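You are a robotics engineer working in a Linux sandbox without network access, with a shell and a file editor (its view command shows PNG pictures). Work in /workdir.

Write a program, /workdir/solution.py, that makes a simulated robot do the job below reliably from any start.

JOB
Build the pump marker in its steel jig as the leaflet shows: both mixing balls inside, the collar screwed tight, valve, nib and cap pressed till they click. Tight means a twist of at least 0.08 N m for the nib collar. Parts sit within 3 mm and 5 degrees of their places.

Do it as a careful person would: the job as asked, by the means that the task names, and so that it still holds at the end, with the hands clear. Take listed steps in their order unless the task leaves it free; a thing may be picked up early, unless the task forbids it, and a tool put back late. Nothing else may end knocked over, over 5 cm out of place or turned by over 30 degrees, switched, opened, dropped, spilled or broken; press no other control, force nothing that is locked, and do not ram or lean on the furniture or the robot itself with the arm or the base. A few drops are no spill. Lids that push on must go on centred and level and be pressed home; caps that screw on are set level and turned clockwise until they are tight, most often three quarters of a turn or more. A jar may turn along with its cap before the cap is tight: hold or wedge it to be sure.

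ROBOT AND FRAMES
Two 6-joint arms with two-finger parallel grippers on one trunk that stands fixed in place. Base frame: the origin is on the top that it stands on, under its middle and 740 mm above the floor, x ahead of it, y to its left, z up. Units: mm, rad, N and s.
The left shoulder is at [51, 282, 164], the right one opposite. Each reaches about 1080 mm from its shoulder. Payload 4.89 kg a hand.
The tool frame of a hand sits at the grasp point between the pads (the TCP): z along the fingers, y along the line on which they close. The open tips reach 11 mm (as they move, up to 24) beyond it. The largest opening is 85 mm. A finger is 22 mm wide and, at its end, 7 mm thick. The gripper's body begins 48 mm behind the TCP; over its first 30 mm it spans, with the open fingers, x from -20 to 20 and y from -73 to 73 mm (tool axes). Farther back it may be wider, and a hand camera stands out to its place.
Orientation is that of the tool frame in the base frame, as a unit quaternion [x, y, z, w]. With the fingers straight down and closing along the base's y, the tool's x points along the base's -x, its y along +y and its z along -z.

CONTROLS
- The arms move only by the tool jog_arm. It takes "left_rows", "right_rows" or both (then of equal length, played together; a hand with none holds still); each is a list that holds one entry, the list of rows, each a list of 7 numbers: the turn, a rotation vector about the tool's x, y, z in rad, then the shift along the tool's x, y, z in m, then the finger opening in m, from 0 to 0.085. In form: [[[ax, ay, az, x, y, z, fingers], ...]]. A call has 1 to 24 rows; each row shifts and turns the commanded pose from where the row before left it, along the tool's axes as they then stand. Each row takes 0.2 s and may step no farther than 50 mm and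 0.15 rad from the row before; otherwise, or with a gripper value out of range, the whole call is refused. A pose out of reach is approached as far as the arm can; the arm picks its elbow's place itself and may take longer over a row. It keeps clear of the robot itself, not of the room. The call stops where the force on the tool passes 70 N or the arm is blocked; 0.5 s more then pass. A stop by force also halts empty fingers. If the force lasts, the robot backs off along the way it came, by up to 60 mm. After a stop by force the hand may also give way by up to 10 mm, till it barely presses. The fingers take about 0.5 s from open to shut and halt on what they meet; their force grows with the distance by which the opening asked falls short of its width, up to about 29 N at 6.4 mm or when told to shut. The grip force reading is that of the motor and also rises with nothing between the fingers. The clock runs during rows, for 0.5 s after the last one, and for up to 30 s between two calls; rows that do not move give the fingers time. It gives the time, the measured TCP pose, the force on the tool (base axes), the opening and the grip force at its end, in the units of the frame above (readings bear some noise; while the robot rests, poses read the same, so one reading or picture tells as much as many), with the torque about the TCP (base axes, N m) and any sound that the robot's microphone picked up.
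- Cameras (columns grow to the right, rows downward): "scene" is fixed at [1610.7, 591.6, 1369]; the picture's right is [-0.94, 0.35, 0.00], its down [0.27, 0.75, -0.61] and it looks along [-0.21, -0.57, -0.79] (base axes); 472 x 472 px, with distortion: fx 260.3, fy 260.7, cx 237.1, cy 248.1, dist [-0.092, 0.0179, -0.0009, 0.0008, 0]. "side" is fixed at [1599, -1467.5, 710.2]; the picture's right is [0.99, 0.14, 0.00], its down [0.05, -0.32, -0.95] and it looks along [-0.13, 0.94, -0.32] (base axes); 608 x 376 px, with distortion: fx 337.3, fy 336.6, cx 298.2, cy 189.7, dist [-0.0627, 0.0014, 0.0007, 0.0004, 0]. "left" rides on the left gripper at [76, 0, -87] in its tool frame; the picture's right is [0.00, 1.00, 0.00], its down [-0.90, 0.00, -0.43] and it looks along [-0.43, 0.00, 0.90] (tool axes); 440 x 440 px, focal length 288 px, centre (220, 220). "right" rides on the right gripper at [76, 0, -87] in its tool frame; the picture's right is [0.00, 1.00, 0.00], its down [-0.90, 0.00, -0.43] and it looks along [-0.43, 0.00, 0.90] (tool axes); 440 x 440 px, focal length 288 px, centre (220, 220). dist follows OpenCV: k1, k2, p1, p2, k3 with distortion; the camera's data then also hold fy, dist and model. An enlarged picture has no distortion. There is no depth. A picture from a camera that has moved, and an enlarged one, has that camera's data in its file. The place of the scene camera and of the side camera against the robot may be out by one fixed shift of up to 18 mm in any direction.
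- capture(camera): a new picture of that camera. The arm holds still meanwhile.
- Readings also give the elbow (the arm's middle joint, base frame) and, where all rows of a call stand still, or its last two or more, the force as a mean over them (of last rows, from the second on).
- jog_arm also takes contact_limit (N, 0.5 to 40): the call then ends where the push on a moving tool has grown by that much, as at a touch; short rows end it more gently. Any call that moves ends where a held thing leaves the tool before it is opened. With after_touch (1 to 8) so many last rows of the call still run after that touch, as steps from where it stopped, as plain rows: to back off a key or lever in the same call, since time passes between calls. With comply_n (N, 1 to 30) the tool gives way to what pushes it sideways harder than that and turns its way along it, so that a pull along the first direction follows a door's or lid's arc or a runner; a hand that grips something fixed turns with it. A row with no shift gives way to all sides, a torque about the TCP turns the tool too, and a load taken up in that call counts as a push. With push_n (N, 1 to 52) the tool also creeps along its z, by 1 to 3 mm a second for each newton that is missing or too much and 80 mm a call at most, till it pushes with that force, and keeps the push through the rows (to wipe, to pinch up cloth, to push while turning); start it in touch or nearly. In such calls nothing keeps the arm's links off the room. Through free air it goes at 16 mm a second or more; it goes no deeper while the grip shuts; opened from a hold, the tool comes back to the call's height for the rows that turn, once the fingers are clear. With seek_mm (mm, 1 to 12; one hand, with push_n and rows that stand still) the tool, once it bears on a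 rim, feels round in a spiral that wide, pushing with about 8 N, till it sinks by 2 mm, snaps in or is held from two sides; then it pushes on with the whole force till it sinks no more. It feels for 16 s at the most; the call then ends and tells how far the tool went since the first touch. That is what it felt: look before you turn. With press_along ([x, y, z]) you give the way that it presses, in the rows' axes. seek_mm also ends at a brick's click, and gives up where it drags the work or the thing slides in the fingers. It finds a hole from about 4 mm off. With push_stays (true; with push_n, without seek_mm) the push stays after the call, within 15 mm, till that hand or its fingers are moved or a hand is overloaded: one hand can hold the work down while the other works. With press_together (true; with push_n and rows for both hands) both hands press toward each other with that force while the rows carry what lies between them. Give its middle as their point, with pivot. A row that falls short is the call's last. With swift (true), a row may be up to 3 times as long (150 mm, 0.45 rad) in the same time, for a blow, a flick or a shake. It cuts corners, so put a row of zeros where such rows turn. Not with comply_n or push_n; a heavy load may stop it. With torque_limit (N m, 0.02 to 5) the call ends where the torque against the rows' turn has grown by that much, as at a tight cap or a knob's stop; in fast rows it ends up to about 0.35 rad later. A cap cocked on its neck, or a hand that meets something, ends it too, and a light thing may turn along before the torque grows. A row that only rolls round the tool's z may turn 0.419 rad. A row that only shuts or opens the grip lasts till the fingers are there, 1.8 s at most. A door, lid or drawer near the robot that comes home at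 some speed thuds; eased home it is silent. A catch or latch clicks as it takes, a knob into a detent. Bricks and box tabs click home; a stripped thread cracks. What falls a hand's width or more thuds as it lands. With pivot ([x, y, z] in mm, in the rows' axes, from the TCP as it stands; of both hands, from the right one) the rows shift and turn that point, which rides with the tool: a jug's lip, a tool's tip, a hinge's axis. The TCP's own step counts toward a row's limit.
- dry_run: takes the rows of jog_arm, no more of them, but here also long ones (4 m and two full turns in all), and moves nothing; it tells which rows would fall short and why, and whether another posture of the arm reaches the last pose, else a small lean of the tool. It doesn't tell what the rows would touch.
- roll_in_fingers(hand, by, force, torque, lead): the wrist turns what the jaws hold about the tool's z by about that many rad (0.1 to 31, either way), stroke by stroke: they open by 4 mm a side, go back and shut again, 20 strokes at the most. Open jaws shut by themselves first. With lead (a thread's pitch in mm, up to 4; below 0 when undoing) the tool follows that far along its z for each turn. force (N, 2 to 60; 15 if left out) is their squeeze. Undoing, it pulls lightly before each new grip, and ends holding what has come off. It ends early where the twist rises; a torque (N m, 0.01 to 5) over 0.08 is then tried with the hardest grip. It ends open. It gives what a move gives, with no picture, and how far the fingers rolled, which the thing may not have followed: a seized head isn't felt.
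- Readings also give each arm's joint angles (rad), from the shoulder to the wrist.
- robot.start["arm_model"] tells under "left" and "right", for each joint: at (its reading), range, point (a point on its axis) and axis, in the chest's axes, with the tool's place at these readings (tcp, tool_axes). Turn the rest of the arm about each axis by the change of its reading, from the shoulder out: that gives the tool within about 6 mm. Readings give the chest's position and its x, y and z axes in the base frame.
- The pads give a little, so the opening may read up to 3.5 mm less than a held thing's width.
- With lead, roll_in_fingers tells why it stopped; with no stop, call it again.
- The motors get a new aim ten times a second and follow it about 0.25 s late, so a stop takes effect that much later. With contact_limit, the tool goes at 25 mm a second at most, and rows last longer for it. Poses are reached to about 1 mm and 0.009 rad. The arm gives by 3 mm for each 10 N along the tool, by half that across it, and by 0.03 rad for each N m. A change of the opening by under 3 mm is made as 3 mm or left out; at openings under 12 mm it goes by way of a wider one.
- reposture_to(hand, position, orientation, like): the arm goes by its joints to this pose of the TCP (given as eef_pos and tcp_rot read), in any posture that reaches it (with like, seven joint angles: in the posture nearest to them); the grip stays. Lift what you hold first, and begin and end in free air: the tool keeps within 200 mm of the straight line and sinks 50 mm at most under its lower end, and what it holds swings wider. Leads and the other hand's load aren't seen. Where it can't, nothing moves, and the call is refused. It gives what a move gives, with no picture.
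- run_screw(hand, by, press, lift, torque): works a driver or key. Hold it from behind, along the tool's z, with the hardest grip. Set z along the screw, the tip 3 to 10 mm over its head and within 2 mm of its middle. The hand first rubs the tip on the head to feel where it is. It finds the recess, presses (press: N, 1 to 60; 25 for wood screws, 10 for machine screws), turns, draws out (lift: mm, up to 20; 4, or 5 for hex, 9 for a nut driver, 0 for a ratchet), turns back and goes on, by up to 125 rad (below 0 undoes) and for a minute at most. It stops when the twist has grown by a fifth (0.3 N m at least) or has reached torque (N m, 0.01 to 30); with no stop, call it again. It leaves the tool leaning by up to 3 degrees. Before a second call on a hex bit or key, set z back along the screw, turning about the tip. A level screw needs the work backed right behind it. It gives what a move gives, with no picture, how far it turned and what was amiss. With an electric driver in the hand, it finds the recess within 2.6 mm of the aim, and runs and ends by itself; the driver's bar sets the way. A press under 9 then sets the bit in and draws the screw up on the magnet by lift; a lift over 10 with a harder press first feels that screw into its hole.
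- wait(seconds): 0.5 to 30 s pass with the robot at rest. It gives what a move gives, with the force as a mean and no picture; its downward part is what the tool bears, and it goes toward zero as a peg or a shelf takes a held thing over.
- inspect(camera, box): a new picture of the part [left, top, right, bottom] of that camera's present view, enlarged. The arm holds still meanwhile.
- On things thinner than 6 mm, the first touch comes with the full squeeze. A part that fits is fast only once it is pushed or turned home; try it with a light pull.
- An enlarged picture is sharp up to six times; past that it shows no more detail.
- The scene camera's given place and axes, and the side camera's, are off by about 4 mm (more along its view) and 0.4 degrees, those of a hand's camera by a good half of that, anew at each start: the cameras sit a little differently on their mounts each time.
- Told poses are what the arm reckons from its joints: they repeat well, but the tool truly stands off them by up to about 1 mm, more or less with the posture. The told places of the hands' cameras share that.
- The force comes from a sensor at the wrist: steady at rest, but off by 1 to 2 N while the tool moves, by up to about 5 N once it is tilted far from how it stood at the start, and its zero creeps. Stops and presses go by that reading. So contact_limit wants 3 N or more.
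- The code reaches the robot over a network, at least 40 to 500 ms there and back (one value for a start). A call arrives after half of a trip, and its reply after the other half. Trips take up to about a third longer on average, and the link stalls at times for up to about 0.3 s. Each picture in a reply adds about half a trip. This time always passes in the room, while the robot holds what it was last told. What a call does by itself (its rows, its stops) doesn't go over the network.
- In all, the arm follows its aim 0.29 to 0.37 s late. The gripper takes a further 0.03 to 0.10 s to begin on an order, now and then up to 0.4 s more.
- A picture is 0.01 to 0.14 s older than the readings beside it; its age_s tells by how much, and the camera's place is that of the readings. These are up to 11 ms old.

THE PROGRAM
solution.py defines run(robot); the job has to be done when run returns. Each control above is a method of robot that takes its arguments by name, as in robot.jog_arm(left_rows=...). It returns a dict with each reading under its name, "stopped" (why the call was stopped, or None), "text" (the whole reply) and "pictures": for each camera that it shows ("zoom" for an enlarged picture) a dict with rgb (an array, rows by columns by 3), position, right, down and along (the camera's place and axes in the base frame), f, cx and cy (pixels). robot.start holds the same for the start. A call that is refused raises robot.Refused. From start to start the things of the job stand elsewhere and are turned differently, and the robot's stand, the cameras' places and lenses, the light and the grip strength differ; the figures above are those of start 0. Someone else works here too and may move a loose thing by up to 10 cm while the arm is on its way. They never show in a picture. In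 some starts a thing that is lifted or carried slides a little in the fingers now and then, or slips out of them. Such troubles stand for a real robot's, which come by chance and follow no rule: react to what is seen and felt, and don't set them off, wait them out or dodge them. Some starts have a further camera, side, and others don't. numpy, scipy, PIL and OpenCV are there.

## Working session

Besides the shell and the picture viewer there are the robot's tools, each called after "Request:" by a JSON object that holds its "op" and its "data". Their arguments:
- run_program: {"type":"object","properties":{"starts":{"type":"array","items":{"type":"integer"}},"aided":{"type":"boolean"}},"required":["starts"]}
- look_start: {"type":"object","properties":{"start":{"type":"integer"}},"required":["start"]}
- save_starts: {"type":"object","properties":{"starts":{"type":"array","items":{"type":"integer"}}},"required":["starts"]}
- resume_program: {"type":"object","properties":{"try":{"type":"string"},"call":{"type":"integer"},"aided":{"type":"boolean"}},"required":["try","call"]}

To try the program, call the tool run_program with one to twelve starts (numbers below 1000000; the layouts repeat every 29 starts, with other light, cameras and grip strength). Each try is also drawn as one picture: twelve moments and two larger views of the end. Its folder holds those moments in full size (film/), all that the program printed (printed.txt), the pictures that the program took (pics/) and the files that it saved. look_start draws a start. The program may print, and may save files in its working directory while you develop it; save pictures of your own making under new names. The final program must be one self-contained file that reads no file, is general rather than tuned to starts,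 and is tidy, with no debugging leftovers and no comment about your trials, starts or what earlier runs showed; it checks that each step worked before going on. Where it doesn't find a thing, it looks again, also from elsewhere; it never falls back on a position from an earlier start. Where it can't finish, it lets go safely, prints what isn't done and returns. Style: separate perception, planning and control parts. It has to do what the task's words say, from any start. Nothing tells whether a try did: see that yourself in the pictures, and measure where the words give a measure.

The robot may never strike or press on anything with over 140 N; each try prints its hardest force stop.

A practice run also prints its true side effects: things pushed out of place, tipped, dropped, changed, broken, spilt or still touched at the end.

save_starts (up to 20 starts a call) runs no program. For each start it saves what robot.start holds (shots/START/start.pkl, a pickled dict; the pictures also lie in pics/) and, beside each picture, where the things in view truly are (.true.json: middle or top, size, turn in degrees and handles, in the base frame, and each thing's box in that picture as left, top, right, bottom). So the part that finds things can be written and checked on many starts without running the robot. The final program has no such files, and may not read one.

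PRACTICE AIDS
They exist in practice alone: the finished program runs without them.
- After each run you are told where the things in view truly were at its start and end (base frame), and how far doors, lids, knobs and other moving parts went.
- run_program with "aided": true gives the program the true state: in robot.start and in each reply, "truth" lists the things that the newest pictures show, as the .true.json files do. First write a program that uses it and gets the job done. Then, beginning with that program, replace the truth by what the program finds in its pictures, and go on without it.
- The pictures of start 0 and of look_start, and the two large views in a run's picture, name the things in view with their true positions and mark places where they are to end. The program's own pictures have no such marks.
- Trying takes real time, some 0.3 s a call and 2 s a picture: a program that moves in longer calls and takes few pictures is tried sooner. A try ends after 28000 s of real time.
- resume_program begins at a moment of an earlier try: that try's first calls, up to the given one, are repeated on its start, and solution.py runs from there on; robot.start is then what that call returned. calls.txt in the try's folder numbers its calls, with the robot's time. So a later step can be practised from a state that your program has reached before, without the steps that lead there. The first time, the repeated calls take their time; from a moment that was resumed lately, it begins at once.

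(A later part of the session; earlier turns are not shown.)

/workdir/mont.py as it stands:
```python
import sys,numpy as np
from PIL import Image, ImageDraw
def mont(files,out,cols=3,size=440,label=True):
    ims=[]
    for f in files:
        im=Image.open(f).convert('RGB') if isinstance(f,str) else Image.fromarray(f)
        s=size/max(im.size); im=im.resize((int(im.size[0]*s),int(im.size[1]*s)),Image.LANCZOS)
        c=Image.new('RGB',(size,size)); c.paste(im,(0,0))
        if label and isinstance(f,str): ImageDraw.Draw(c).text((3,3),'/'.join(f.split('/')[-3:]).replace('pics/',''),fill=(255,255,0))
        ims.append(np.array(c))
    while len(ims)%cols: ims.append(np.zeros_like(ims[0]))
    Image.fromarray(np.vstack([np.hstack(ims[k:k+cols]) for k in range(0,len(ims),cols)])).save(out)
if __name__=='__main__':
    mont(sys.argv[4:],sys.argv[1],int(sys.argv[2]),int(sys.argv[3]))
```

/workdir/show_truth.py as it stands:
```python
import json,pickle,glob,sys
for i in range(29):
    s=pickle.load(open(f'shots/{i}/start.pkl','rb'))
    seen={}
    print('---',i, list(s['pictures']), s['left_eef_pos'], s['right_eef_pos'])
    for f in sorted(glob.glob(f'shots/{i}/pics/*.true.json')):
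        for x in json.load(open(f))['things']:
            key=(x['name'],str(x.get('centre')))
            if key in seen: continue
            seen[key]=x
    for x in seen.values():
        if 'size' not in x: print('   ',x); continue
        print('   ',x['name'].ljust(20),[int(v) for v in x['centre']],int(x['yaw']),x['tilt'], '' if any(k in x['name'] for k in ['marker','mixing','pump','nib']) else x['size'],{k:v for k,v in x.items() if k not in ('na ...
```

```bash
cd /workdir && cat src/00_base.py src/10_shapes.py
```

```text
"""Builds the pump marker in its steel jig.

The left hand does the work; its camera finds every part by fitting a model of the part's edges to
enlarged pictures. Lengths are in mm, angles in rad; a pose is a 4 x 4 matrix in the base frame.

The file has five parts: geometry, models of the things, perception, planning, control and the job.
"""
import math
from dataclasses import dataclass, field

import cv2
import numpy as np
from scipy import ndimage
from scipy.spatial.transform import Rotation


# ======================================================================================================
# Geometry
# ======================================================================================================

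UP = np.array([0.0, 0.0, 1.0])


def unit(v):
    v = np.asarray(v, float)
    return v / np.maximum(np.linalg.norm(v, axis=-1, keepdims=True), 1e-12)


def turn(vector):
    return cv2.Rodrigues(np.asarray(vector, float))[0]


def turn_vector(rotation):
    return Rotation.from_matrix(rotation[:3, :3]).as_rotvec()


def frame(rotation=np.eye(3), position=(0.0, 0.0, 0.0)):
    pose = np.eye(4)
    pose[:3, :3], pose[:3, 3] = rotation, position
    return pose


def shift(x=0.0, y=0.0, z=0.0):
    return frame(position=(x, y, z))


def spin(angle):
    return frame(turn(UP * angle))


def inverse(pose):
    return frame(pose[:3, :3].T, -pose[:3, :3].T @ pose[:3, 3])


def carry(pose, points):
    return np.asarray(points, float) @ pose[:3, :3].T + pose[:3, 3]


def heading(angle):
    return np.array([math.cos(angle), math.sin(angle), 0.0])


def bearing(vector):
    return math.atan2(vector[1], vector[0])


def angle_between(a, b):
    return math.acos(float(np.clip(unit(a) @ unit(b), -1, 1)))


def wrap(angle, period=2 * math.pi):
    return (angle + period / 2) % period - period / 2


def tipped(tilt, towards):
    """The rotation that tips the z axis by `tilt` towards the given compass angle."""
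    return turn(UP * towards) @ turn([0, tilt, 0])


def aligning(a, b):
    """The smallest rotation that takes direction a to direction b."""
    axis = np.cross(a, b)
    return turn(unit(axis) * angle_between(a, b)) if np.linalg.norm(axis) > 1e-9 else np.eye(3)


def nudged(pose, twist):
    """The pose moved in its own axes by twist = (x, y, z, turn about x, y, z)."""
    return pose @ frame(turn(twist[3:6]), twist[:3])


def box_distance(points, low, high):
    """Signed distance of points from a box that is aligned with the axes."""
    beyond = np.maximum(np.asarray(low) - points, points - np.asarray(high))
    return np.linalg.norm(np.maximum(beyond, 0), axis=-1) + np.minimum(beyond.max(axis=-1), 0)


# ======================================================================================================
# Models of the things
# ======================================================================================================

class Lathe:
    """A round or six-sided solid about z. Its profile (r, z) runs outwards, up, and back inwards."""

    CELL = 0.1
    RIM = 3.0

    def __init__(self, profile, six_sided=False, plain=()):
        self.profile = np.array(profile, float)
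        self.six_sided = six_sided
        self.rims = [point for i, point in enumerate(self.profile) if point[0] > 0 and i not in plain]
        self.low = self.profile[:, 1].min() - self.RIM
        size = (self.profile.max(axis=0) + self.RIM - [0, self.low]) / self.CELL
        solid = np.zeros((int(size[1]) + 1, int(size[0]) + 1), np.uint8)
        cv2.fillPoly(solid, [np.round((self.profile - [0, self.low]) / self.CELL).astype(np.int32)], 1)
        self.depth = (ndimage.distance_transform_edt(solid) * self.CELL).astype(np.float32)

    def radius_of(self, points):
        x, y = np.abs(points[..., 0]), np.abs(points[..., 1])
        return np.maximum(x, 0.5 * x + 0.8660254 * y) if self.six_sided else np.hypot(x, y)

    def contains(self, points):
        rows = np.clip((points[..., 2] - self.low) / self.CELL + 0.5, 0, self.depth.shape[0] - 1).astype(int)
        columns = np.minimum(self.radius_of(points) / self.CELL + 0.5, self.depth.shape[1] - 1).astype(int)
        return self.depth[rows, columns] > 2.5 * self.CELL

    def corners(self, r, z, count=24):
        if self.six_sided:
            count, r = 6, r / 0.8660254
        angles = (np.arange(count) + 0.5) * 2 * math.pi / count
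        return np.c_[r * np.cos(angles), r * np.sin(angles), np.full(count, z)]

    def ring(self, r, z, gap):
        """Points and tangents round the solid at one point of its profile."""
        if self.six_sided:
            ends = self.corners(r, z)
            return join(line_samples(a, b, gap) for a, b in zip(ends, np.roll(ends, -1, axis=0)))
        points = self.corners(r, z, max(8, int(2 * math.pi * r / gap)))
        return points, np.c_[-points[:, 1], points[:, 0], np.zeros(len(points))] / r

    def flanks(self, eye, gap):
        """Points and tangents of the lengthwise edges: a hexagon's corners, or where a round wall turns away."""
        lines = []
        for (r0, z0), (r1, z1) in zip(self.profile[:-1], self.profile[1:]):
            if abs(z1 - z0) < 0.7 * gap or min(r0, r1) <= 0:
                continue
            if self.six_sided:
                lines += [line_samples(a, b, gap) for a, b in zip(self.corners(r0, z0), self.corners(r1, z1))]
            elif z1 > z0:
                cosine = (r0 + (r1 - r0) * (eye[2] - z0) / (z1 - z0)) / max(math.hypot(eye[0], eye[1]), 1e-6)
                for side in (-1, 1) if abs(cosine) < 1 else ():
                    out = heading(bearing(eye) + side * math.acos(cosine))
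                    lines.append(line_samples(out * r0 + UP * z0, out * r1 + UP * z1, gap))
        return lines


def line_samples(a, b, gap):
    count = max(1, int(np.linalg.norm(b - a) / gap))
    return a + np.outer((np.arange(count) + 0.5) / count, b - a), np.tile(unit(b - a), (count, 1))


def join(pieces):
    return tuple(np.concatenate(column) for column in zip(*pieces))


class Shape:
    """A thing made of lathes. Its frame is at its middle, with z up as it sits in the finished marker.

    `bands` give its outside coarsely, from the foot upwards, as (from z, to z, radius, paint).
    """

    def __init__(self, name, lathes, bands):
        self.name, self.bands = name, bands
        self.length = max(lathe.profile[:, 1].max() for lathe in lathes)
        self.radius = max(lathe.profile[:, 0].max() / (0.8660254 if lathe.six_sided else 1) for lathe in lathes)
        self.reach = math.hypot(self.length / 2, self.radius)
        self.lathes = lathes
        self.six_sided = any(lathe.six_sided for lathe in lathes)
        self.foot = UP * self.length / 2
        self._rims = {}
        steps = np.cumsum(np.minimum(0.4 * 1.15 ** np.arange(120), 2.0))
        self._steps = steps[steps < 2 * self.reach].astype(np.float32)

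    def contains(self, points):
        return np.any([lathe.contains(points + self.foot) for lathe in self.lathes], axis=0)

    def distance(self, points):
        """Signed distance of points from the bands."""
        z = points[..., 2] + self.length / 2
        nearest = np.inf
        for i, (low, high, radius, _) in enumerate(self.bands):
            out = self.lathes[0 if i == 0 else -1].radius_of(points) - radius
            up = np.maximum(low - z, z - high)
            nearest = np.minimum(nearest, np.hypot(np.maximum(out, 0), np.maximum(up, 0))
                                 + np.minimum(np.maximum(out, up), 0))
        return nearest

    def skin(self, gap=4.0):
        """Points on the outside of the bands, with the index of each point's band."""
        return join((ring, np.full(len(ring), i))
                    for i, (low, high, radius, _) in enumerate(self.bands)
                    for z in np.linspace(low, high, 2 + int((high - low) / gap))
                    for ring in [self.lathes[0 if i == 0 else -1].ring(radius, z, gap)[0] - self.foot])

    def hides(self, points, eye):
        """Which of the points the thing itself hides from the eye (both in the thing's frame)."""
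        rays = points[:, None] + unit(eye - points)[:, None] * self._steps[None, :, None]
        return self.contains(rays).any(axis=1)

    def edges(self, eye, gap):
        """Points and tangents of the edges that the eye sees, about `gap` apart."""
        gap = 1.25 ** round(math.log(gap, 1.25))
        if gap not in self._rims:
            self._rims[gap] = join(lathe.ring(r, z, gap) for lathe in self.lathes for r, z in lathe.rims)
        points, tangents = join([self._rims[gap]] + [line for lathe in self.lathes
                                                     for line in lathe.flanks(eye + self.foot, gap)])
        points = points - self.foot
        seen = ~self.hides(points, eye)
        return points[seen], tangents[seen]


class Outline:
    """A flat thing that is known by the border of one face."""

    def __init__(self, name, corners):
        self.name = name
        self.corners = np.array(corners, float)
        self.reach = float(np.linalg.norm(self.corners, axis=1).max())

    def edges(self, eye, gap):
        return join(line_samples(a, b, gap) for a, b in zip(self.corners, np.roll(self.corners, -1, axis=0)))


def sphere_profile(radius):
    angles = np.linspace(0, math.pi, 25)
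    return np.round(np.c_[radius * np.sin(angles), radius * (1 - np.cos(angles))], 6)


JIG = Shape("jig", [Lathe([(0, 0), (45, 0), (45, 29), (44, 30), (16.85, 30), (14.85, 28), (14.85, 6), (0, 6)],
                          six_sided=True)], [(0, 30, 45, "steel")])
BARREL = Shape("barrel", [
    Lathe([(0, 0), (13.4, 0), (14.45, 1), (14.45, 25.6), (0, 25.6)], six_sided=True, plain=(1,)),
    Lathe([(0, 25), (14.15, 25), (14.15, 25.6), (14.15, 39.8), (14.15, 42), (14.15, 45.6), (14.15, 76.1), (14.15, 85),
           (12.2, 85), (12.2, 99), (10.1, 99), (9.4, 98), (9.4, 25.3), (0, 25.3)], plain=(1, 8, 11, 12))],
    [(0, 25.6, 14.45, "black"), (25.6, 39.8, 14.15, "white"), (39.8, 47, 14.15, "pink"), (47, 76.1, 14.15, "black"),
     (76.1, 85, 14.15, "white"), (85, 99, 12.5, "white")])
BALL = Shape("ball", [Lathe(sphere_profile(6), plain=range(25))], [(0, 12, 6, "steel")])
VALVE = Shape("valve", [Lathe([(0, 0), (7.9, 0), (9.05, 1.4), (9.05, 12.2), (12.1, 12.2), (12.1, 14.3), (7.45, 14.3),
                               (7.45, 22.4), (6.1, 22.4), (6.1, 16.5), (2, 16.5), (2, 21), (0, 21)], plain=(2, 9, 10))],
              [(0, 12.2, 9.05, "blue"), (12.2, 14.3, 12.1, "blue"), (14.3, 22.4, 7.45, "blue")])
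COLLAR = Shape("collar", [Lathe([(13.7, 0), (15.5, 0), (15.85, 0.5), (15.85, 16.7), (15.85, 19.2), (11.35, 19.2),
                                 (11.35, 45), (9.2, 45), (8.3, 44), (8.3, 16.5), (13, 16.5), (13, 1), (13.7, 0)],
                                plain=(2, 8, 9, 10, 11, 12))],
               [(0, 19.2, 15.85, "black"), (19.2, 45, 11.35, "black")])
NIB = Shape("nib", [Lathe([(0, 0), (7, 0), (8, 1), (8, 27), (7.2, 30), (5, 31.8), (0, 31.8)], plain=(3,))],
            [(0, 27.5, 8, "white"), (27.5, 31.8, 7.2, "white")])
CAP = Shape("cap", [Lathe([(13, 0), (15.4, 0), (15.4, 47.2), (14.6, 48), (0, 48), (0, 46), (11.6, 46), (11.6, 1.4),
                           (13, 0)], plain=(6, 8))], [(0, 48, 15.4, "pink")])

BOARD_TOP = 8.0
BOARD = Outline("board", [(x, y, BOARD_TOP) for x, y in ((-75, -100), (75, -100), (75, 100), (-75, 100))])
BOARD_RINGS = np.array([(50.0, -66.0), (50.0, -22.0)])
LEAFLET_LEAN = 0.6
LEAFLET_HEIGHT = 265.0
LEAFLET = Outline("leaflet", [(-z * math.tan(LEAFLET_LEAN), y, z) for y, z in
                              ((-210, 0), (210, 0), (210, LEAFLET_HEIGHT), (-210, LEAFLET_HEIGHT))])


@dataclass(eq=False)
class Thing:
    shape: object
    pose: np.ndarray
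    score: float = 0.0

    @property
    def position(self):
        return self.pose[:3, 3]

    @property
    def axis(self):
        return self.pose[:3, 2]

    def distance(self, points):
        """Signed distance of points (base frame) from the thing."""
        local = carry(inverse(self.pose), points)
        if self.shape is BOARD:
            slab = box_distance(local, (-75, -100, -20), (75, 100, BOARD_TOP))
            aside = np.min([np.linalg.norm(local[..., :2] - ring, axis=-1) for ring in BOARD_RINGS], axis=0) - 5
            return np.minimum(slab, np.hypot(np.maximum(aside, 0), np.maximum(local[..., 2] - 15, 0)))
        if self.shape is LEAFLET:
            face = local[..., 0] * math.cos(LEAFLET_LEAN) + local[..., 2] * math.sin(LEAFLET_LEAN)
            return np.maximum(face, box_distance(local, (-200, -210, -20), (0, 210, LEAFLET_HEIGHT)))
        if self.shape is BALL:
            return np.linalg.norm(local, axis=-1) - BALL.radius
        return self.shape.distance(local)


# The hand, in the tool's frame.
CAMERA_MOUNT = frame(turn([0, -0.445, 0]) @ turn(UP * math.pi / 2), (76.0, 0.0, -87.0))
PAD_HALF_WIDTH, PAD_LENGTH = 11.0, 37.5


def tip_depth(opening):
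    """How far the fingertips reach beyond the TCP."""
    return 24 - 57.15 + math.sqrt(57.15 ** 2 - (opening / 2 - 6.2) ** 2)


def finger_boxes(opening):
    tip, half = tip_depth(opening), opening / 2
    one = [((-PAD_HALF_WIDTH, half, tip - PAD_LENGTH), (PAD_HALF_WIDTH, half + 7, tip)),
           ((-7.5, half + 7, tip - PAD_LENGTH), (7.5, half + 14, tip - 7)),
           ((-15, half, tip - 50), (15, half + 21, tip - PAD_LENGTH)),
           ((-18, max(half - 8, 0), -48), (18, min(half + 43, 75), tip - 45))]
    return one + [((low[0], -high[1], low[2]), (high[0], -low[1], high[2])) for low, high in one]


BODY_BOXES = [((-20, -73, -103), (20, 73, -48)), ((-38, -38, -160), (38, 38, -100)),
              ((-56, -22, -125), (-30, 22, -84)), ((60, -15, -120), (100, 15, -84)), ((37, -6, -130), (75, 6, -105))]


def box_points(low, high, gap):
    axes = [np.linspace(a, b, 2 + int((b - a) / gap)) for a, b in zip(low, high)]
    grid = np.stack(np.meshgrid(*axes, indexing="ij"), axis=-1)
    shell = np.ones(grid.shape[:3], bool)
    shell[1:-1, 1:-1, 1:-1] = False
    return grid[shell]
```

```bash
cd /workdir && cat src/20_fit.py lib0.py dev_shape.py solution.py
```

```text
# ======================================================================================================
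# Perception
# ======================================================================================================

class View:
    """One picture with the pose of its camera (x right, y down, z along the view)."""

    def __init__(self, picture, correction=np.eye(4)):
        self.rgb = np.ascontiguousarray(picture["rgb"][..., :3])
        axes = np.column_stack([picture["right"], picture["down"], picture["along"]])
        self.told = frame(Rotation.from_matrix(axes).as_matrix(), picture["position"])
        self.pose = self.told @ correction
        self.f = float(picture["f"])
        self.centre = np.array([picture["cx"], picture["cy"]], float) - 0.5
        self.size = np.array(self.rgb.shape[1::-1])
        self._tensors = {}

    @property
    def eye(self):
        return self.pose[:3, 3]

    def pixels(self, local):
        return self.centre + self.f * local[..., :2] / np.maximum(local[..., 2:], 1e-3)

    def project(self, points):
        return self.pixels(carry(inverse(self.pose), points))

    def inside(self, pixels, margin=0):
        return np.all((pixels >= margin) & (pixels <= self.size - 1 - margin), axis=-1)

    def on_level(self, pixels, z):
        """Where the rays of these pixels meet the level plane at height z."""
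        pixels = np.asarray(pixels, float)
        rays = np.concatenate([(pixels - self.centre) / self.f, np.ones_like(pixels[..., :1])], axis=-1)
        rays = rays @ self.pose[:3, :3].T
        return self.eye + rays * (z - self.eye[2]) / np.minimum(rays[..., 2:], -1e-3)

    def tensor(self, blur):
        """Colour gradient tensor (xx, xy, yy) per pixel, in units of the picture's own grain."""
        if blur not in self._tensors:
            smooth = cv2.GaussianBlur(np.log(self.rgb.astype(np.float32) + 25), (0, 0), blur)
            gx, gy = cv2.Sobel(smooth, cv2.CV_32F, 1, 0) / 8, cv2.Sobel(smooth, cv2.CV_32F, 0, 1) / 8
            tensor = np.dstack([(gx * gx).sum(axis=2), (gx * gy).sum(axis=2), (gy * gy).sum(axis=2)])
            grain = float(np.median(tensor[..., 0] + tensor[..., 2]))
            self._tensors[blur] = tensor / (6 * grain + (0.02 / blur) ** 2)
        return self._tensors[blur]

    def edges_across(self, pixels, normals, reach, blur):
        """Edges along each normal: their offsets in pixels and their strengths (0 to 1, 0 where there is none)."""
        step = max(1.0, 0.8 * blur)
        offsets = np.arange(-math.ceil(reach / step) - 1, math.ceil(reach / step) + 2) * step
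        grid = (pixels[:, None] + normals[:, None] * offsets[None, :, None]).astype(np.float32)
        tensor = cv2.remap(self.tensor(blur), grid[..., 0], grid[..., 1], cv2.INTER_LINEAR)
        nx, ny = normals[:, :1], normals[:, 1:]
        across = np.maximum(tensor[..., 0] * nx * nx + 2 * tensor[..., 1] * nx * ny + tensor[..., 2] * ny * ny, 0)
        along = np.maximum(tensor[..., 0] + tensor[..., 2] - across, 0)
        slope = np.sqrt(across)
        before, here, after = slope[:, :-2], slope[:, 1:-1], slope[:, 2:]
        peak = (here > before) & (here >= after)
        fraction = np.where(peak, 0.5 * (after - before) / np.maximum(2 * here - before - after, 1e-9), 0)
        square = across[:, 1:-1]
        return offsets[1:-1] + fraction * step, peak * square / (square + 1 + 8 * along[:, 1:-1])


@dataclass
class Sight:
    """A shape as one view shows it. `hidden` tells which points (camera frame) other things cover."""
    view: View
    shape: Shape
    hidden: object = None

    def outline(self, local_pose, gap):
        """The shape's edge points in sight, with their pixels and normals in the picture."""
        eye = inverse(local_pose)[:3, 3]
        points, tangents = self.shape.edges(eye, gap)
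        local = carry(local_pose, points)
        pixels = self.view.pixels(local)
        run = self.view.pixels(carry(local_pose, points + 0.01 * tangents)) - pixels
        keep = self.view.inside(pixels, 3) & (np.linalg.norm(run, axis=1) > 0.003 * self.view.f / local[:, 2])
        if self.hidden is not None:
            keep &= ~self.hidden(local)
        return points[keep], pixels[keep], unit(run[keep][:, ::-1] * [1, -1])


def fit_edges(sights, place, spread, widths, start=None, samples=60):
    """Fits numbers x so that the shapes' edges lie on the pictures' edges.

    place(x) gives each sight's shape in its camera's frame, `spread` is how far each number is expected to
    lie from zero, and `widths` are the search widths in mm, coarse to fine. Returns x and, for each sight, the
    share of its edge points that found an edge.
    """
    spread = np.asarray(spread, float)
    x = np.zeros(len(spread)) if start is None else np.array(start, float)
    deltas = np.diag(np.minimum(spread, 1.0) * 1e-3)
    shares = [0.0] * len(sights)
    for width in widths:
        poses, moved = place(x), [place(x + delta) for delta in deltas]
        blocks = []
        for i, sight in enumerate(sights):
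            scale = sight.view.f / max(poses[i][2, 3], 30.0)
            points, pixels, normals = sight.outline(poses[i], 2 * math.pi * sight.shape.reach / samples)
            if len(points) < 4:
                shares[i] = 0.0
                continue
            sigma = max(width * scale, 0.8)
            blur = 1.0 if sigma < 6 else 2.0
            offsets, strengths = sight.view.edges_across(pixels, normals, 3 * sigma, blur)
            slopes = np.column_stack([((sight.view.pixels(carry(other[i], points)) - pixels) * normals).sum(axis=1)
                                      for other in moved]) / np.diag(deltas)
            blocks.append((i, offsets / sigma, strengths, slopes / sigma))
        step = np.zeros(len(x))
        for _ in range(5):
            matrix, pull = np.diag(1 / spread ** 2), -(x + step) / spread ** 2
            for i, offsets, strengths, slopes in blocks:
                misses = offsets - (slopes @ step)[:, None]
                votes = strengths * np.exp(-0.5 * misses ** 2)
                total = votes.sum(axis=1)
                weight = 1 / (total + 0.15)
                matrix = matrix + slopes.T @ (slopes * (total * weight)[:, None])
                pull = pull + slopes.T @ ((votes * misses).sum(axis=1) * weight)
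                shares[i] = float(votes.max(axis=1).mean())
            step += np.linalg.solve(matrix, pull)
        x = x + step
    return x, shares
import numpy as np, math, pickle
from scipy.spatial.transform import Rotation as Rot
def pose(r,h):
    return np.array(r[h+'_eef_pos'],float), Rot.from_quat(r[h+'_tcp_rot']).as_matrix()
DOWN=np.array([[-1,0,0],[0,1,0],[0,0,-1.]])
def rz(a): return Rot.from_rotvec([0,0,a]).as_matrix()
def ry(a): return Rot.from_rotvec([0,a,0]).as_matrix()
def rx(a): return Rot.from_rotvec([a,0,0]).as_matrix()
class Arm:
    def __init__(s,robot,h):
        s.r=robot;s.h=h;s.last=robot.start;s.p,s.R=pose(robot.start,h);s.g=0.085
    def move(s,p,R,g=None,step=45,**kw):
        if g is not None: s.g=g
        p=np.array(p,float)
        rv=Rot.from_matrix(s.R.T@R).as_rotvec()
        n=max(1,int(math.ceil(max(np.linalg.norm(p-s.p)/step,np.linalg.norm(rv)/0.14))))
        rows=[];Rc=s.R.copy()
        for i in range(n):
            rows.append(list(rv/n)+list(Rc.T@(p-s.p)/n/1000)+[s.g]);Rc=Rc@Rot.from_rotvec(rv/n).as_matrix()
        rows=[[float(v) for v in r] for r in rows]
        for k in range(0,n,24):
            s.last=s.r.jog_arm(**{s.h+'_rows':[rows[k:k+24]]},**kw)
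        s.p,s.R=pose(s.last,s.h)

        return s.last
def proj(pic,P):
    d=np.array(P,float)-pic['position']; z=d@pic['along']
    return np.array([pic['cx']+pic['f']*(d@pic['right'])/z,pic['cy']+pic['f']*(d@pic['down'])/z])
def zoom_at(robot,cam,pic,P,half):
    u=proj(pic,P); u=np.clip(u,half,440-half)
    return robot.inspect(camera=cam,box=[int(u[0]-half),int(u[1]-half),int(u[0]-half)+2*half,int(u[1]-half)+2*half])
import pickle,sys
for f in ('00_base','10_shapes','20_fit'): exec(open(f'/workdir/src/{f}.py').read())
from mont import mont
P=dict(
 jig=[dict(profile=[(0,0),(45,0),(45,29),(44,30),(17.5,30),(15,27.5),(15,5),(0,5)],six_sided=True)],
 barrel=[dict(profile=[(0,0),(13.5,0),(14.5,1),(14.5,25),(0,25)],six_sided=True),
         dict(profile=[(0,24),(14,24),(14,25),(14,38),(14,40),(14,43.5),(14,72),(14,84),(12.5,84),(12.5,99),(10,99),(9.3,98),(9.3,24.5),(0,24.5)],plain=(1,))],
 valve=[dict(profile=[(0,0),(8,0),(9,1),(9,12),(12,12),(12,14),(7.5,14),(7.5,22),(6.3,22),(6.3,14),(2,14),(2,20),(0,20)])],
 collar=[dict(profile=[(13.2,0),(16,0),(16,18),(15.5,18.2),(15.5,21),(12,21),(12,45),(9,45),(8.3,44),(8.3,19),(13.2,19),(13.2,0)],plain=(11,))],
 nib=[dict(profile=[(0,0),(7,0),(8,1),(8,28.5),(5.5,32),(0,32)],plain=(3,))],
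 cap=[dict(profile=[(13.7,0),(15.5,0),(15.5,48),(0,48),(0,46),(12.3,46),(12.3,1.5),(13.7,0)],plain=(7,))])
def mk(k): return Shape(k,[Lathe(**d) for d in P[k]])
def draw(view,shape,pose,hidden=None):
    im=view.rgb.copy()
    _,px,_=Sight(view,shape,hidden).outline(inverse(view.pose)@pose,0.8)
    for u in px: cv2.circle(im,(int(u[0]*16),int(u[1]*16)),10,(255,255,0),-1,cv2.LINE_AA,4)
    return im
def key(n): return [k for k in P if k in n.split()[-1]][0]
def calibrate(log):
    J=[(t,View(p)) for t,p,_ in log if 'jig' in t['name']]
    t=J[0][0]; S=mk('jig'); T0=frame(turn(UP*math.radians(t['yaw'])),t['centre'])
    sights=[Sight(v,S) for _,v in J]
    def place(x):
        C=nudged(np.eye(4),x[:6]); T=T0@shift(x[6],x[7],0)@spin(x[8])
        return [inverse(v.told@C)@T for _,v in J]
    x,sh=fit_edges(sights,place,[3,3,3,.01,.01,.01,2,2,.05],[3,2,1.5,1,.7,.5,.3,.2,.2],samples=150)
    return nudged(np.eye(4),x[:6]),T0@shift(x[6],x[7],0)@spin(x[8]),x,sh
if __name__=='__main__':
    import time
    ims=[]
    for s in (0,25,10):
        log=pickle.load(open(f'runs/010_start{s}/log.pkl','rb'))
        t0=time.time();C,T,x,sh=calibrate(log); print(s,np.round(x,4),np.round(sh,2),time.time()-t0)
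        ims+=[draw(View(p,C),mk('jig'),T) for t,p,_ in log if 'jig' in t['name']][:3]
        print([np.round(np.r_[(inverse(frame(R,q))@View(p).told)[:3,3],turn_vector(inverse(frame(R,q))@View(p).told)],3) for t,p,(q,R) in log][:1], np.mean([(inverse(frame(R,q))@View(p).told)[:3] for t,p,(q,R) in log],axis=0).round(4))
    mont(ims[:6],'v/a.png',3,440)
exec(open('/workdir/lib0.py').read())
def run(robot):
    A=Arm(robot,'left')
    R=Arm(robot,'right')
    R.move([600,-330,330],rx(1.25)@rz(1.5708)@DOWN)
    A.move([650,150,250],DOWN)
    def pr():
        r=robot.inspect(camera='right',box=[170,100,370,300])
        print([(t['name'][:6],t.get('pivot'),t.get('handles'),t.get('now')) for t in r['truth'] if 'browser' in t['name']])
    pr()
    A.move([533,393,160],DOWN)
    pr()
    A.move([650,150,250],DOWN)
    pr()
```

```bash
cd /workdir && python3 show_truth.py | head -80; cat t.py; cat shots/0/*.true.json 2>/dev/null | head -60; ls shots/0 shots/0/pics
```

```text
--- 0 ['scene', 'right', 'left', 'side'] [499.0, 255.9, 283.5] [611.3, -209.9, 319.7]
    steel marker jig     [483, -121, 15] -45 0  
    marker barrel        [493, 222, 58] 8 0  
    mixing ball          [407, 201, 14] -125 0  
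    mixing ball          [487, 60, 14] -26 0  
    pump valve           [465, 108, 19] 4 0  
    nib collar           [388, 111, 23] -36 100  
    felt nib             [513, 145, 16] 20 90  
    pump marker cap      [400, 14, 16] -35 90  
    marker parts board   [456, 140, 8] 89 0  
--- 1 ['scene', 'right', 'left', 'side'] [483.1, 430.6, 289.5] [554.8, -80.7, 348.1]
    steel marker jig     [446, 65, 15] 8 0  
    marker barrel        [442, 331, 58] 141 0  
    mixing ball          [522, 192, 6] 72 0  
    mixing ball          [528, 161, 6] -1 0  
    pump valve           [472, 156, 19] 15 0  
    nib collar           [389, 220, 23] -54 100  
    felt nib             [543, 332, 8] 14 90  
    pump marker cap      [378, 306, 24] -71 90  
    marker parts board   [440, 235, 8] 90 0  
--- 2 ['scene', 'right', 'left', 'side'] [517.9, 216.5, 350.6] [546.1, -127.9, 330.7]
    steel marker jig     [397, -116, 15] -52 0  
    marker barrel        [337, 64, 31] 85 69  
    mixing ball          [448, 136, 14] -11 1  
    mixing ball          [432, 95, 14] 162 1  
    nib collar           [490, 155, 23] 167 100  
    felt nib             [506, 61, 16] 142 90  
    pump marker cap      [439, 223, 23] -164 91  
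    marker parts board   [448, 141, 8] 97 0  
    pump marker leaflet  [203, -80, 133] 88 0  
--- 3 ['scene', 'right', 'left', 'side'] [444.6, 470.2, 335.6] [474.3, 13.7, 288.1]
    steel marker jig     [477, 4, 15] 100 0  
    marker barrel        [441, 274, 58] -100 0  
    mixing ball          [515, 323, 14] -99 0  
    mixing ball          [357, 207, 6] -134 0  
    pump valve           [370, 150, 19] 176 0  
    nib collar           [455, 159, 23] -83 100  
    felt nib             [394, 349, 11] 105 110  
    pump marker cap      [511, 402, 16] -146 90  
    pump marker leaflet  [209, -56, 133] 99 0  
    marker parts board   [440, 235, 8] 90 0  
    {'name': 'first print browser page', 'centre': [187.0, 742.0, 553.0], 'handles': [[315.0, 618.0, 550.0]], 'moves': 'turns', 'axis': [0.0, 0.0, 1.0], 'pivot': [52.0, 873.0, 560.0], 'now': -44.0, 'shut_open': [-55.0, 55.0]}
--- 4 ['scene', 'right', 'left', 'side'] [473.6, 300.8, 334.0] [532.1, -177.1, 315.0]
    steel marker jig     [423, -56, 15] 91 0  
    marker barrel        [358, 10, 14] -103 90  
    mixing ball          [428, 180, 14] 12 0  
    mixing ball          [565, 86, 14] 130 0  
    pump valve           [598, 141, 12] -27 118  
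    nib collar           [354, 109, 15] -16 100  
    felt nib             [487, 102, 16] -71 90  
    pump marker cap      [475, 222, 23] -26 91  
    marker parts board   [490, 135, 8] 90 0  
    pump marker leaflet  [241, -26, 133] 91 0  
--- 5 ['scene', 'right', 'left', 'side'] [496.4, 260.7, 325.5] [551.5, -102.3, 283.1]
    steel marker jig     [522, -71, 15] -168 0  
    marker barrel        [395, -12, 14] 164 90  
    mixing ball          [473, 167, 14] -17 0  
    mixing ball          [527, 152, 14] 75 0  
    pump valve           [403, 122, 11] -80 0  
    nib collar           [547, 200, 23] -114 100  
    felt nib             [412, 249, 8] -30 90  
    pump marker cap      [461, 241, 22] 95 109  
    marker parts board   [490, 135, 8] 90 0  
    pump marker leaflet  [261, -40, 133] 89 0  
--- 6 ['scene', 'right', 'left', 'side'] [617.3, 379.5, 315.0] [538.8, -156.0, 325.0]
    steel marker jig     [535, -46, 15] -95 0  
    marker barrel        [487, 64, 58] -82 0  
    mixing ball          [481, 235, 14] -139 0  
    mixing ball          [526, 244, 14] 31 0  
    pump valve           [513, 163, 19] -171 0  
    nib collar           [461, 129, 23] 3 99  
    felt nib             [436, 273, 8] -94 90  
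    pump marker cap      [315, 240, 16] 155 90  
    pump marker leaflet  [253, -122, 133] 85 0  
    marker parts board   [525, 150, 8] 107 0  
--- 7 ['scene', 'right', 'left', 'side'] [445.6, 342.2, 293.5] [555.3, -79.8, 301.0]
    steel marker jig     [547, -68, 15] 104 0  
    marker barrel        [488, 129, 58] -166 0  
    mixing ball          [403, 151, 6] 2 0  
    mixing ball          [550, 206, 14] -54 0  
from dev_shape import *
import json
np.set_printoptions(suppress=True,precision=3,linewidth=200)
print(CAMERA_MOUNT)
# leaflet profile and ring places
v=View(dict(json.load(open('runs/005_start2/pics/003_right.json')),rgb=np.array(__import__('PIL.Image').Image.open('runs/005_start2/pics/003_right.png').convert('RGB'))))
best=[]
for lean in (0.45,0.5,0.55,0.6,0.65):
  for foot in (92,96):
    O=Outline('l',[(-z*math.tan(lean),y,z) for y,z in ((-210,0),(210,0),(210,265),(-210,265))])
    T=shift(203,-80,0)@spin(math.radians(-2))@shift(foot,0,0)
    x,sh=fit_edges([Sight(v,O)],lambda x:[inverse(v.pose)@T@shift(x[0],x[1],0)@spin(x[2])],[5,5,.03],[8,5,3,2,1.5,1],samples=200)
    print(lean,foot,x,sh)
    best.append((sh[0],O,T@shift(x[0],x[1],0)@spin(x[2])))
_,O,T=max(best,key=lambda b:b[0])
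ims=[draw(v,O,T)]
for s,(bx,by,yaw) in ((4,(490,135,90)),(5,(490,135,90)),(11,(490,135,90))):
    v=View(pickle.load(open(f'shots/{s}/start.pkl','rb'))['pictures']['left'])
    T=shift(bx,by,0)@spin(math.radians(yaw-90))
    x,sh=fit_edges([Sight(v,BOARD)],lambda x:[inverse(v.pose)@T@shift(x[0],x[1],0)@spin(x[2])],[5,5,.03],[8,5,3,2,1.5,1],samples=200)
    T=T@shift(x[0],x[1],0)@spin(x[2])
    g=np.stack(np.meshgrid(np.arange(30,70,.25),np.arange(-90,10,.25),[14.]),-1)[:,:,0]
    px=v.project(carry(T,g)).astype(np.float32); im=cv2.remap(v.rgb,px[...,0],px[...,1],1).astype(float).sum(2)
    lab,n=ndimage.label(im<200); print(x,sh,[g[lab==i].mean(0) for i in range(1,n+1) if (lab==i).sum()>400])
mont(ims,'v/a.png',1,660)
shots/0:
pics
start.pkl

shots/0/pics:
000_left.json
000_left.png
000_left.true.json
000_right.json
000_right.png
000_right.true.json
000_scene.json
000_scene.png
000_scene.true.json
000_side.json
000_side.png
000_side.true.json
```

View /workdir/start0/pics/000_scene.png

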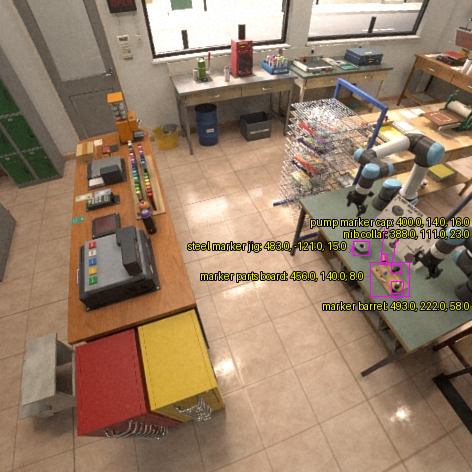

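View /workdir/v/a.png

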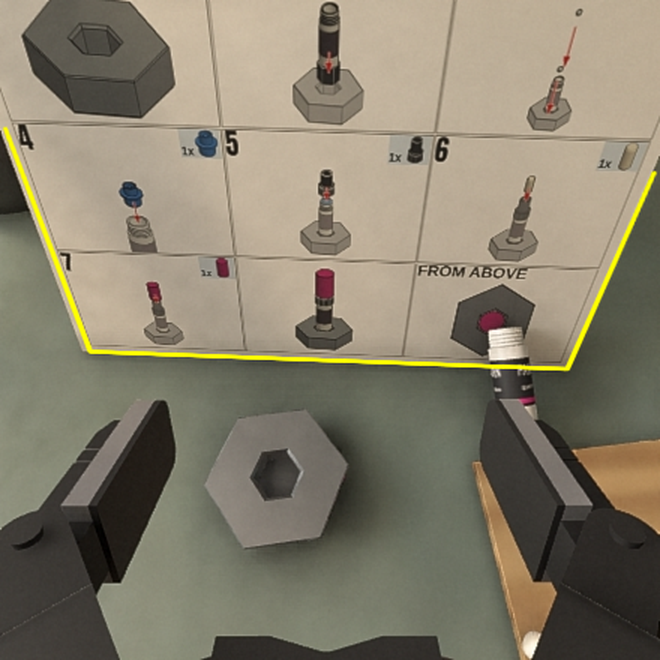

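```bash
cd /workdir && cat show_truth.py && python3 - <<'E'
import json,glob
import numpy as np
for s in range(29):
    T={}
    for f in sorted(glob.glob(f'shots/{s}/pics/*.true.json'))+sorted(glob.glob(f'shots/{s+29}/pics/*.true.json')):
        j=json.load(open(f))
        for t in (j if isinstance(j,list) else j.get('things',j)):
            T[t['name']]=t
    b=T.get('marker parts board'); l=T.get('pump marker leaflet'); r=[v for k,v in T.items() if 'first print' in k]
    print(s,b and (b.get('centre') or b.get('top'),b['yaw']), l and (l['centre'][:2],l['yaw']), r and r[0]['handles'][0][:2])
print(T['marker barrel'])
E
```

```text
import json,pickle,glob,sys
for i in range(29):
    s=pickle.load(open(f'shots/{i}/start.pkl','rb'))
    seen={}
    print('---',i, list(s['pictures']), s['left_eef_pos'], s['right_eef_pos'])
    for f in sorted(glob.glob(f'shots/{i}/pics/*.true.json')):
        for x in json.load(open(f))['things']:
            key=(x['name'],str(x.get('centre')))
            if key in seen: continue
            seen[key]=x
    for x in seen.values():
        if 'size' not in x: print('   ',x); continue
        print('   ',x['name'].ljust(20),[int(v) for v in x['centre']],int(x['yaw']),x['tilt'], '' if any(k in x['name'] for k in ['marker','mixing','pump','nib']) else x['size'],{k:v for k,v in x.items() if k not in ('name','centre','size','yaw','tilt','foot_top_z','box')} or '')
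0 ([456.0, 140.0, 8.0], 89.0) None []
1 ([440.0, 235.0, 8.0], 90.0) ([220.0, 86.0], 86.0) []
2 ([448.0, 141.0, 8.0], 97.0) ([203.0, -80.0], 88.0) []
3 ([440.0, 235.0, 8.0], 90.0) ([209.0, -56.0], 99.0) [315.0, 618.0]
4 ([490.0, 135.0, 8.0], 90.0) ([241.0, -26.0], 91.0) []
5 ([490.0, 135.0, 8.0], 90.0) ([261.0, -40.0], 89.0) [365.0, 518.0]
6 ([525.0, 150.0, 8.0], 107.0) ([253.0, -122.0], 85.0) []
7 ([490.0, 185.0, 8.0], 90.0) ([248.0, -108.0], 77.0) []
8 ([440.0, 135.0, 8.0], 90.0) ([206.0, -43.0], 86.0) []
9 ([491.0, 137.0, 8.0], 91.0) ([239.0, -102.0], 88.0) []
10 ([483.0, 173.0, 8.0], 92.0) ([258.0, -42.0], 85.0) [365.0, 568.0]
11 ([490.0, 135.0, 8.0], 90.0) ([248.0, -82.0], 87.0) [365.0, 518.0]
12 ([439.0, 127.0, 8.0], 86.0) ([204.0, -112.0], 91.0) []
13 ([454.0, 128.0, 8.0], 82.0) ([192.0, -67.0], 91.0) []
14 ([440.0, 135.0, 8.0], 90.0) ([191.0, -78.0], 86.0) []
15 ([436.0, 147.0, 8.0], 100.0) ([189.0, -85.0], 93.0) []
16 ([546.0, 122.0, 8.0], 88.0) ([304.0, -25.0], 88.0) [415.0, 518.0]
17 ([451.0, 141.0, 8.0], 98.0) ([193.0, -79.0], 93.0) []
18 ([540.0, 135.0, 8.0], 90.0) ([291.0, -35.0], 87.0) []
19 ([490.0, 185.0, 8.0], 90.0) ([252.0, -27.0], 90.0) [365.0, 568.0]
20 ([451.0, 128.0, 8.0], 89.0) ([193.0, -54.0], 92.0) []
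21 ([540.0, 135.0, 8.0], 90.0) ([305.0, -11.0], 88.0) [415.0, 518.0]
22 ([440.0, 185.0, 8.0], 90.0) ([193.0, -32.0], 86.0) []
23 ([440.0, 185.0, 8.0], 90.0) ([215.0, 7.0], 89.0) [315.0, 568.0]
24 ([440.0, 235.0, 8.0], 90.0) ([194.0, 41.0], 88.0) []
25 ([540.0, 135.0, 8.0], 90.0) ([297.0, -24.0], 90.0) []
26 ([490.0, 185.0, 8.0], 90.0) ([241.0, 5.0], 88.0) []
27 ([528.0, 165.0, 8.0], 96.0) ([305.0, -16.0], 91.0) []
28 ([440.0, 185.0, 8.0], 90.0) ([198.0, -2.0], 89.0) []
{'name': 'marker barrel', 'centre': [323.0, 77.0, 34.0], 'size': [29.0, 33.0, 99.0], 'yaw': -73.0, 'tilt': 65, 'foot_top_z': [-7.0, 74.0], 'box': [472, 208, 488, 221]}
```

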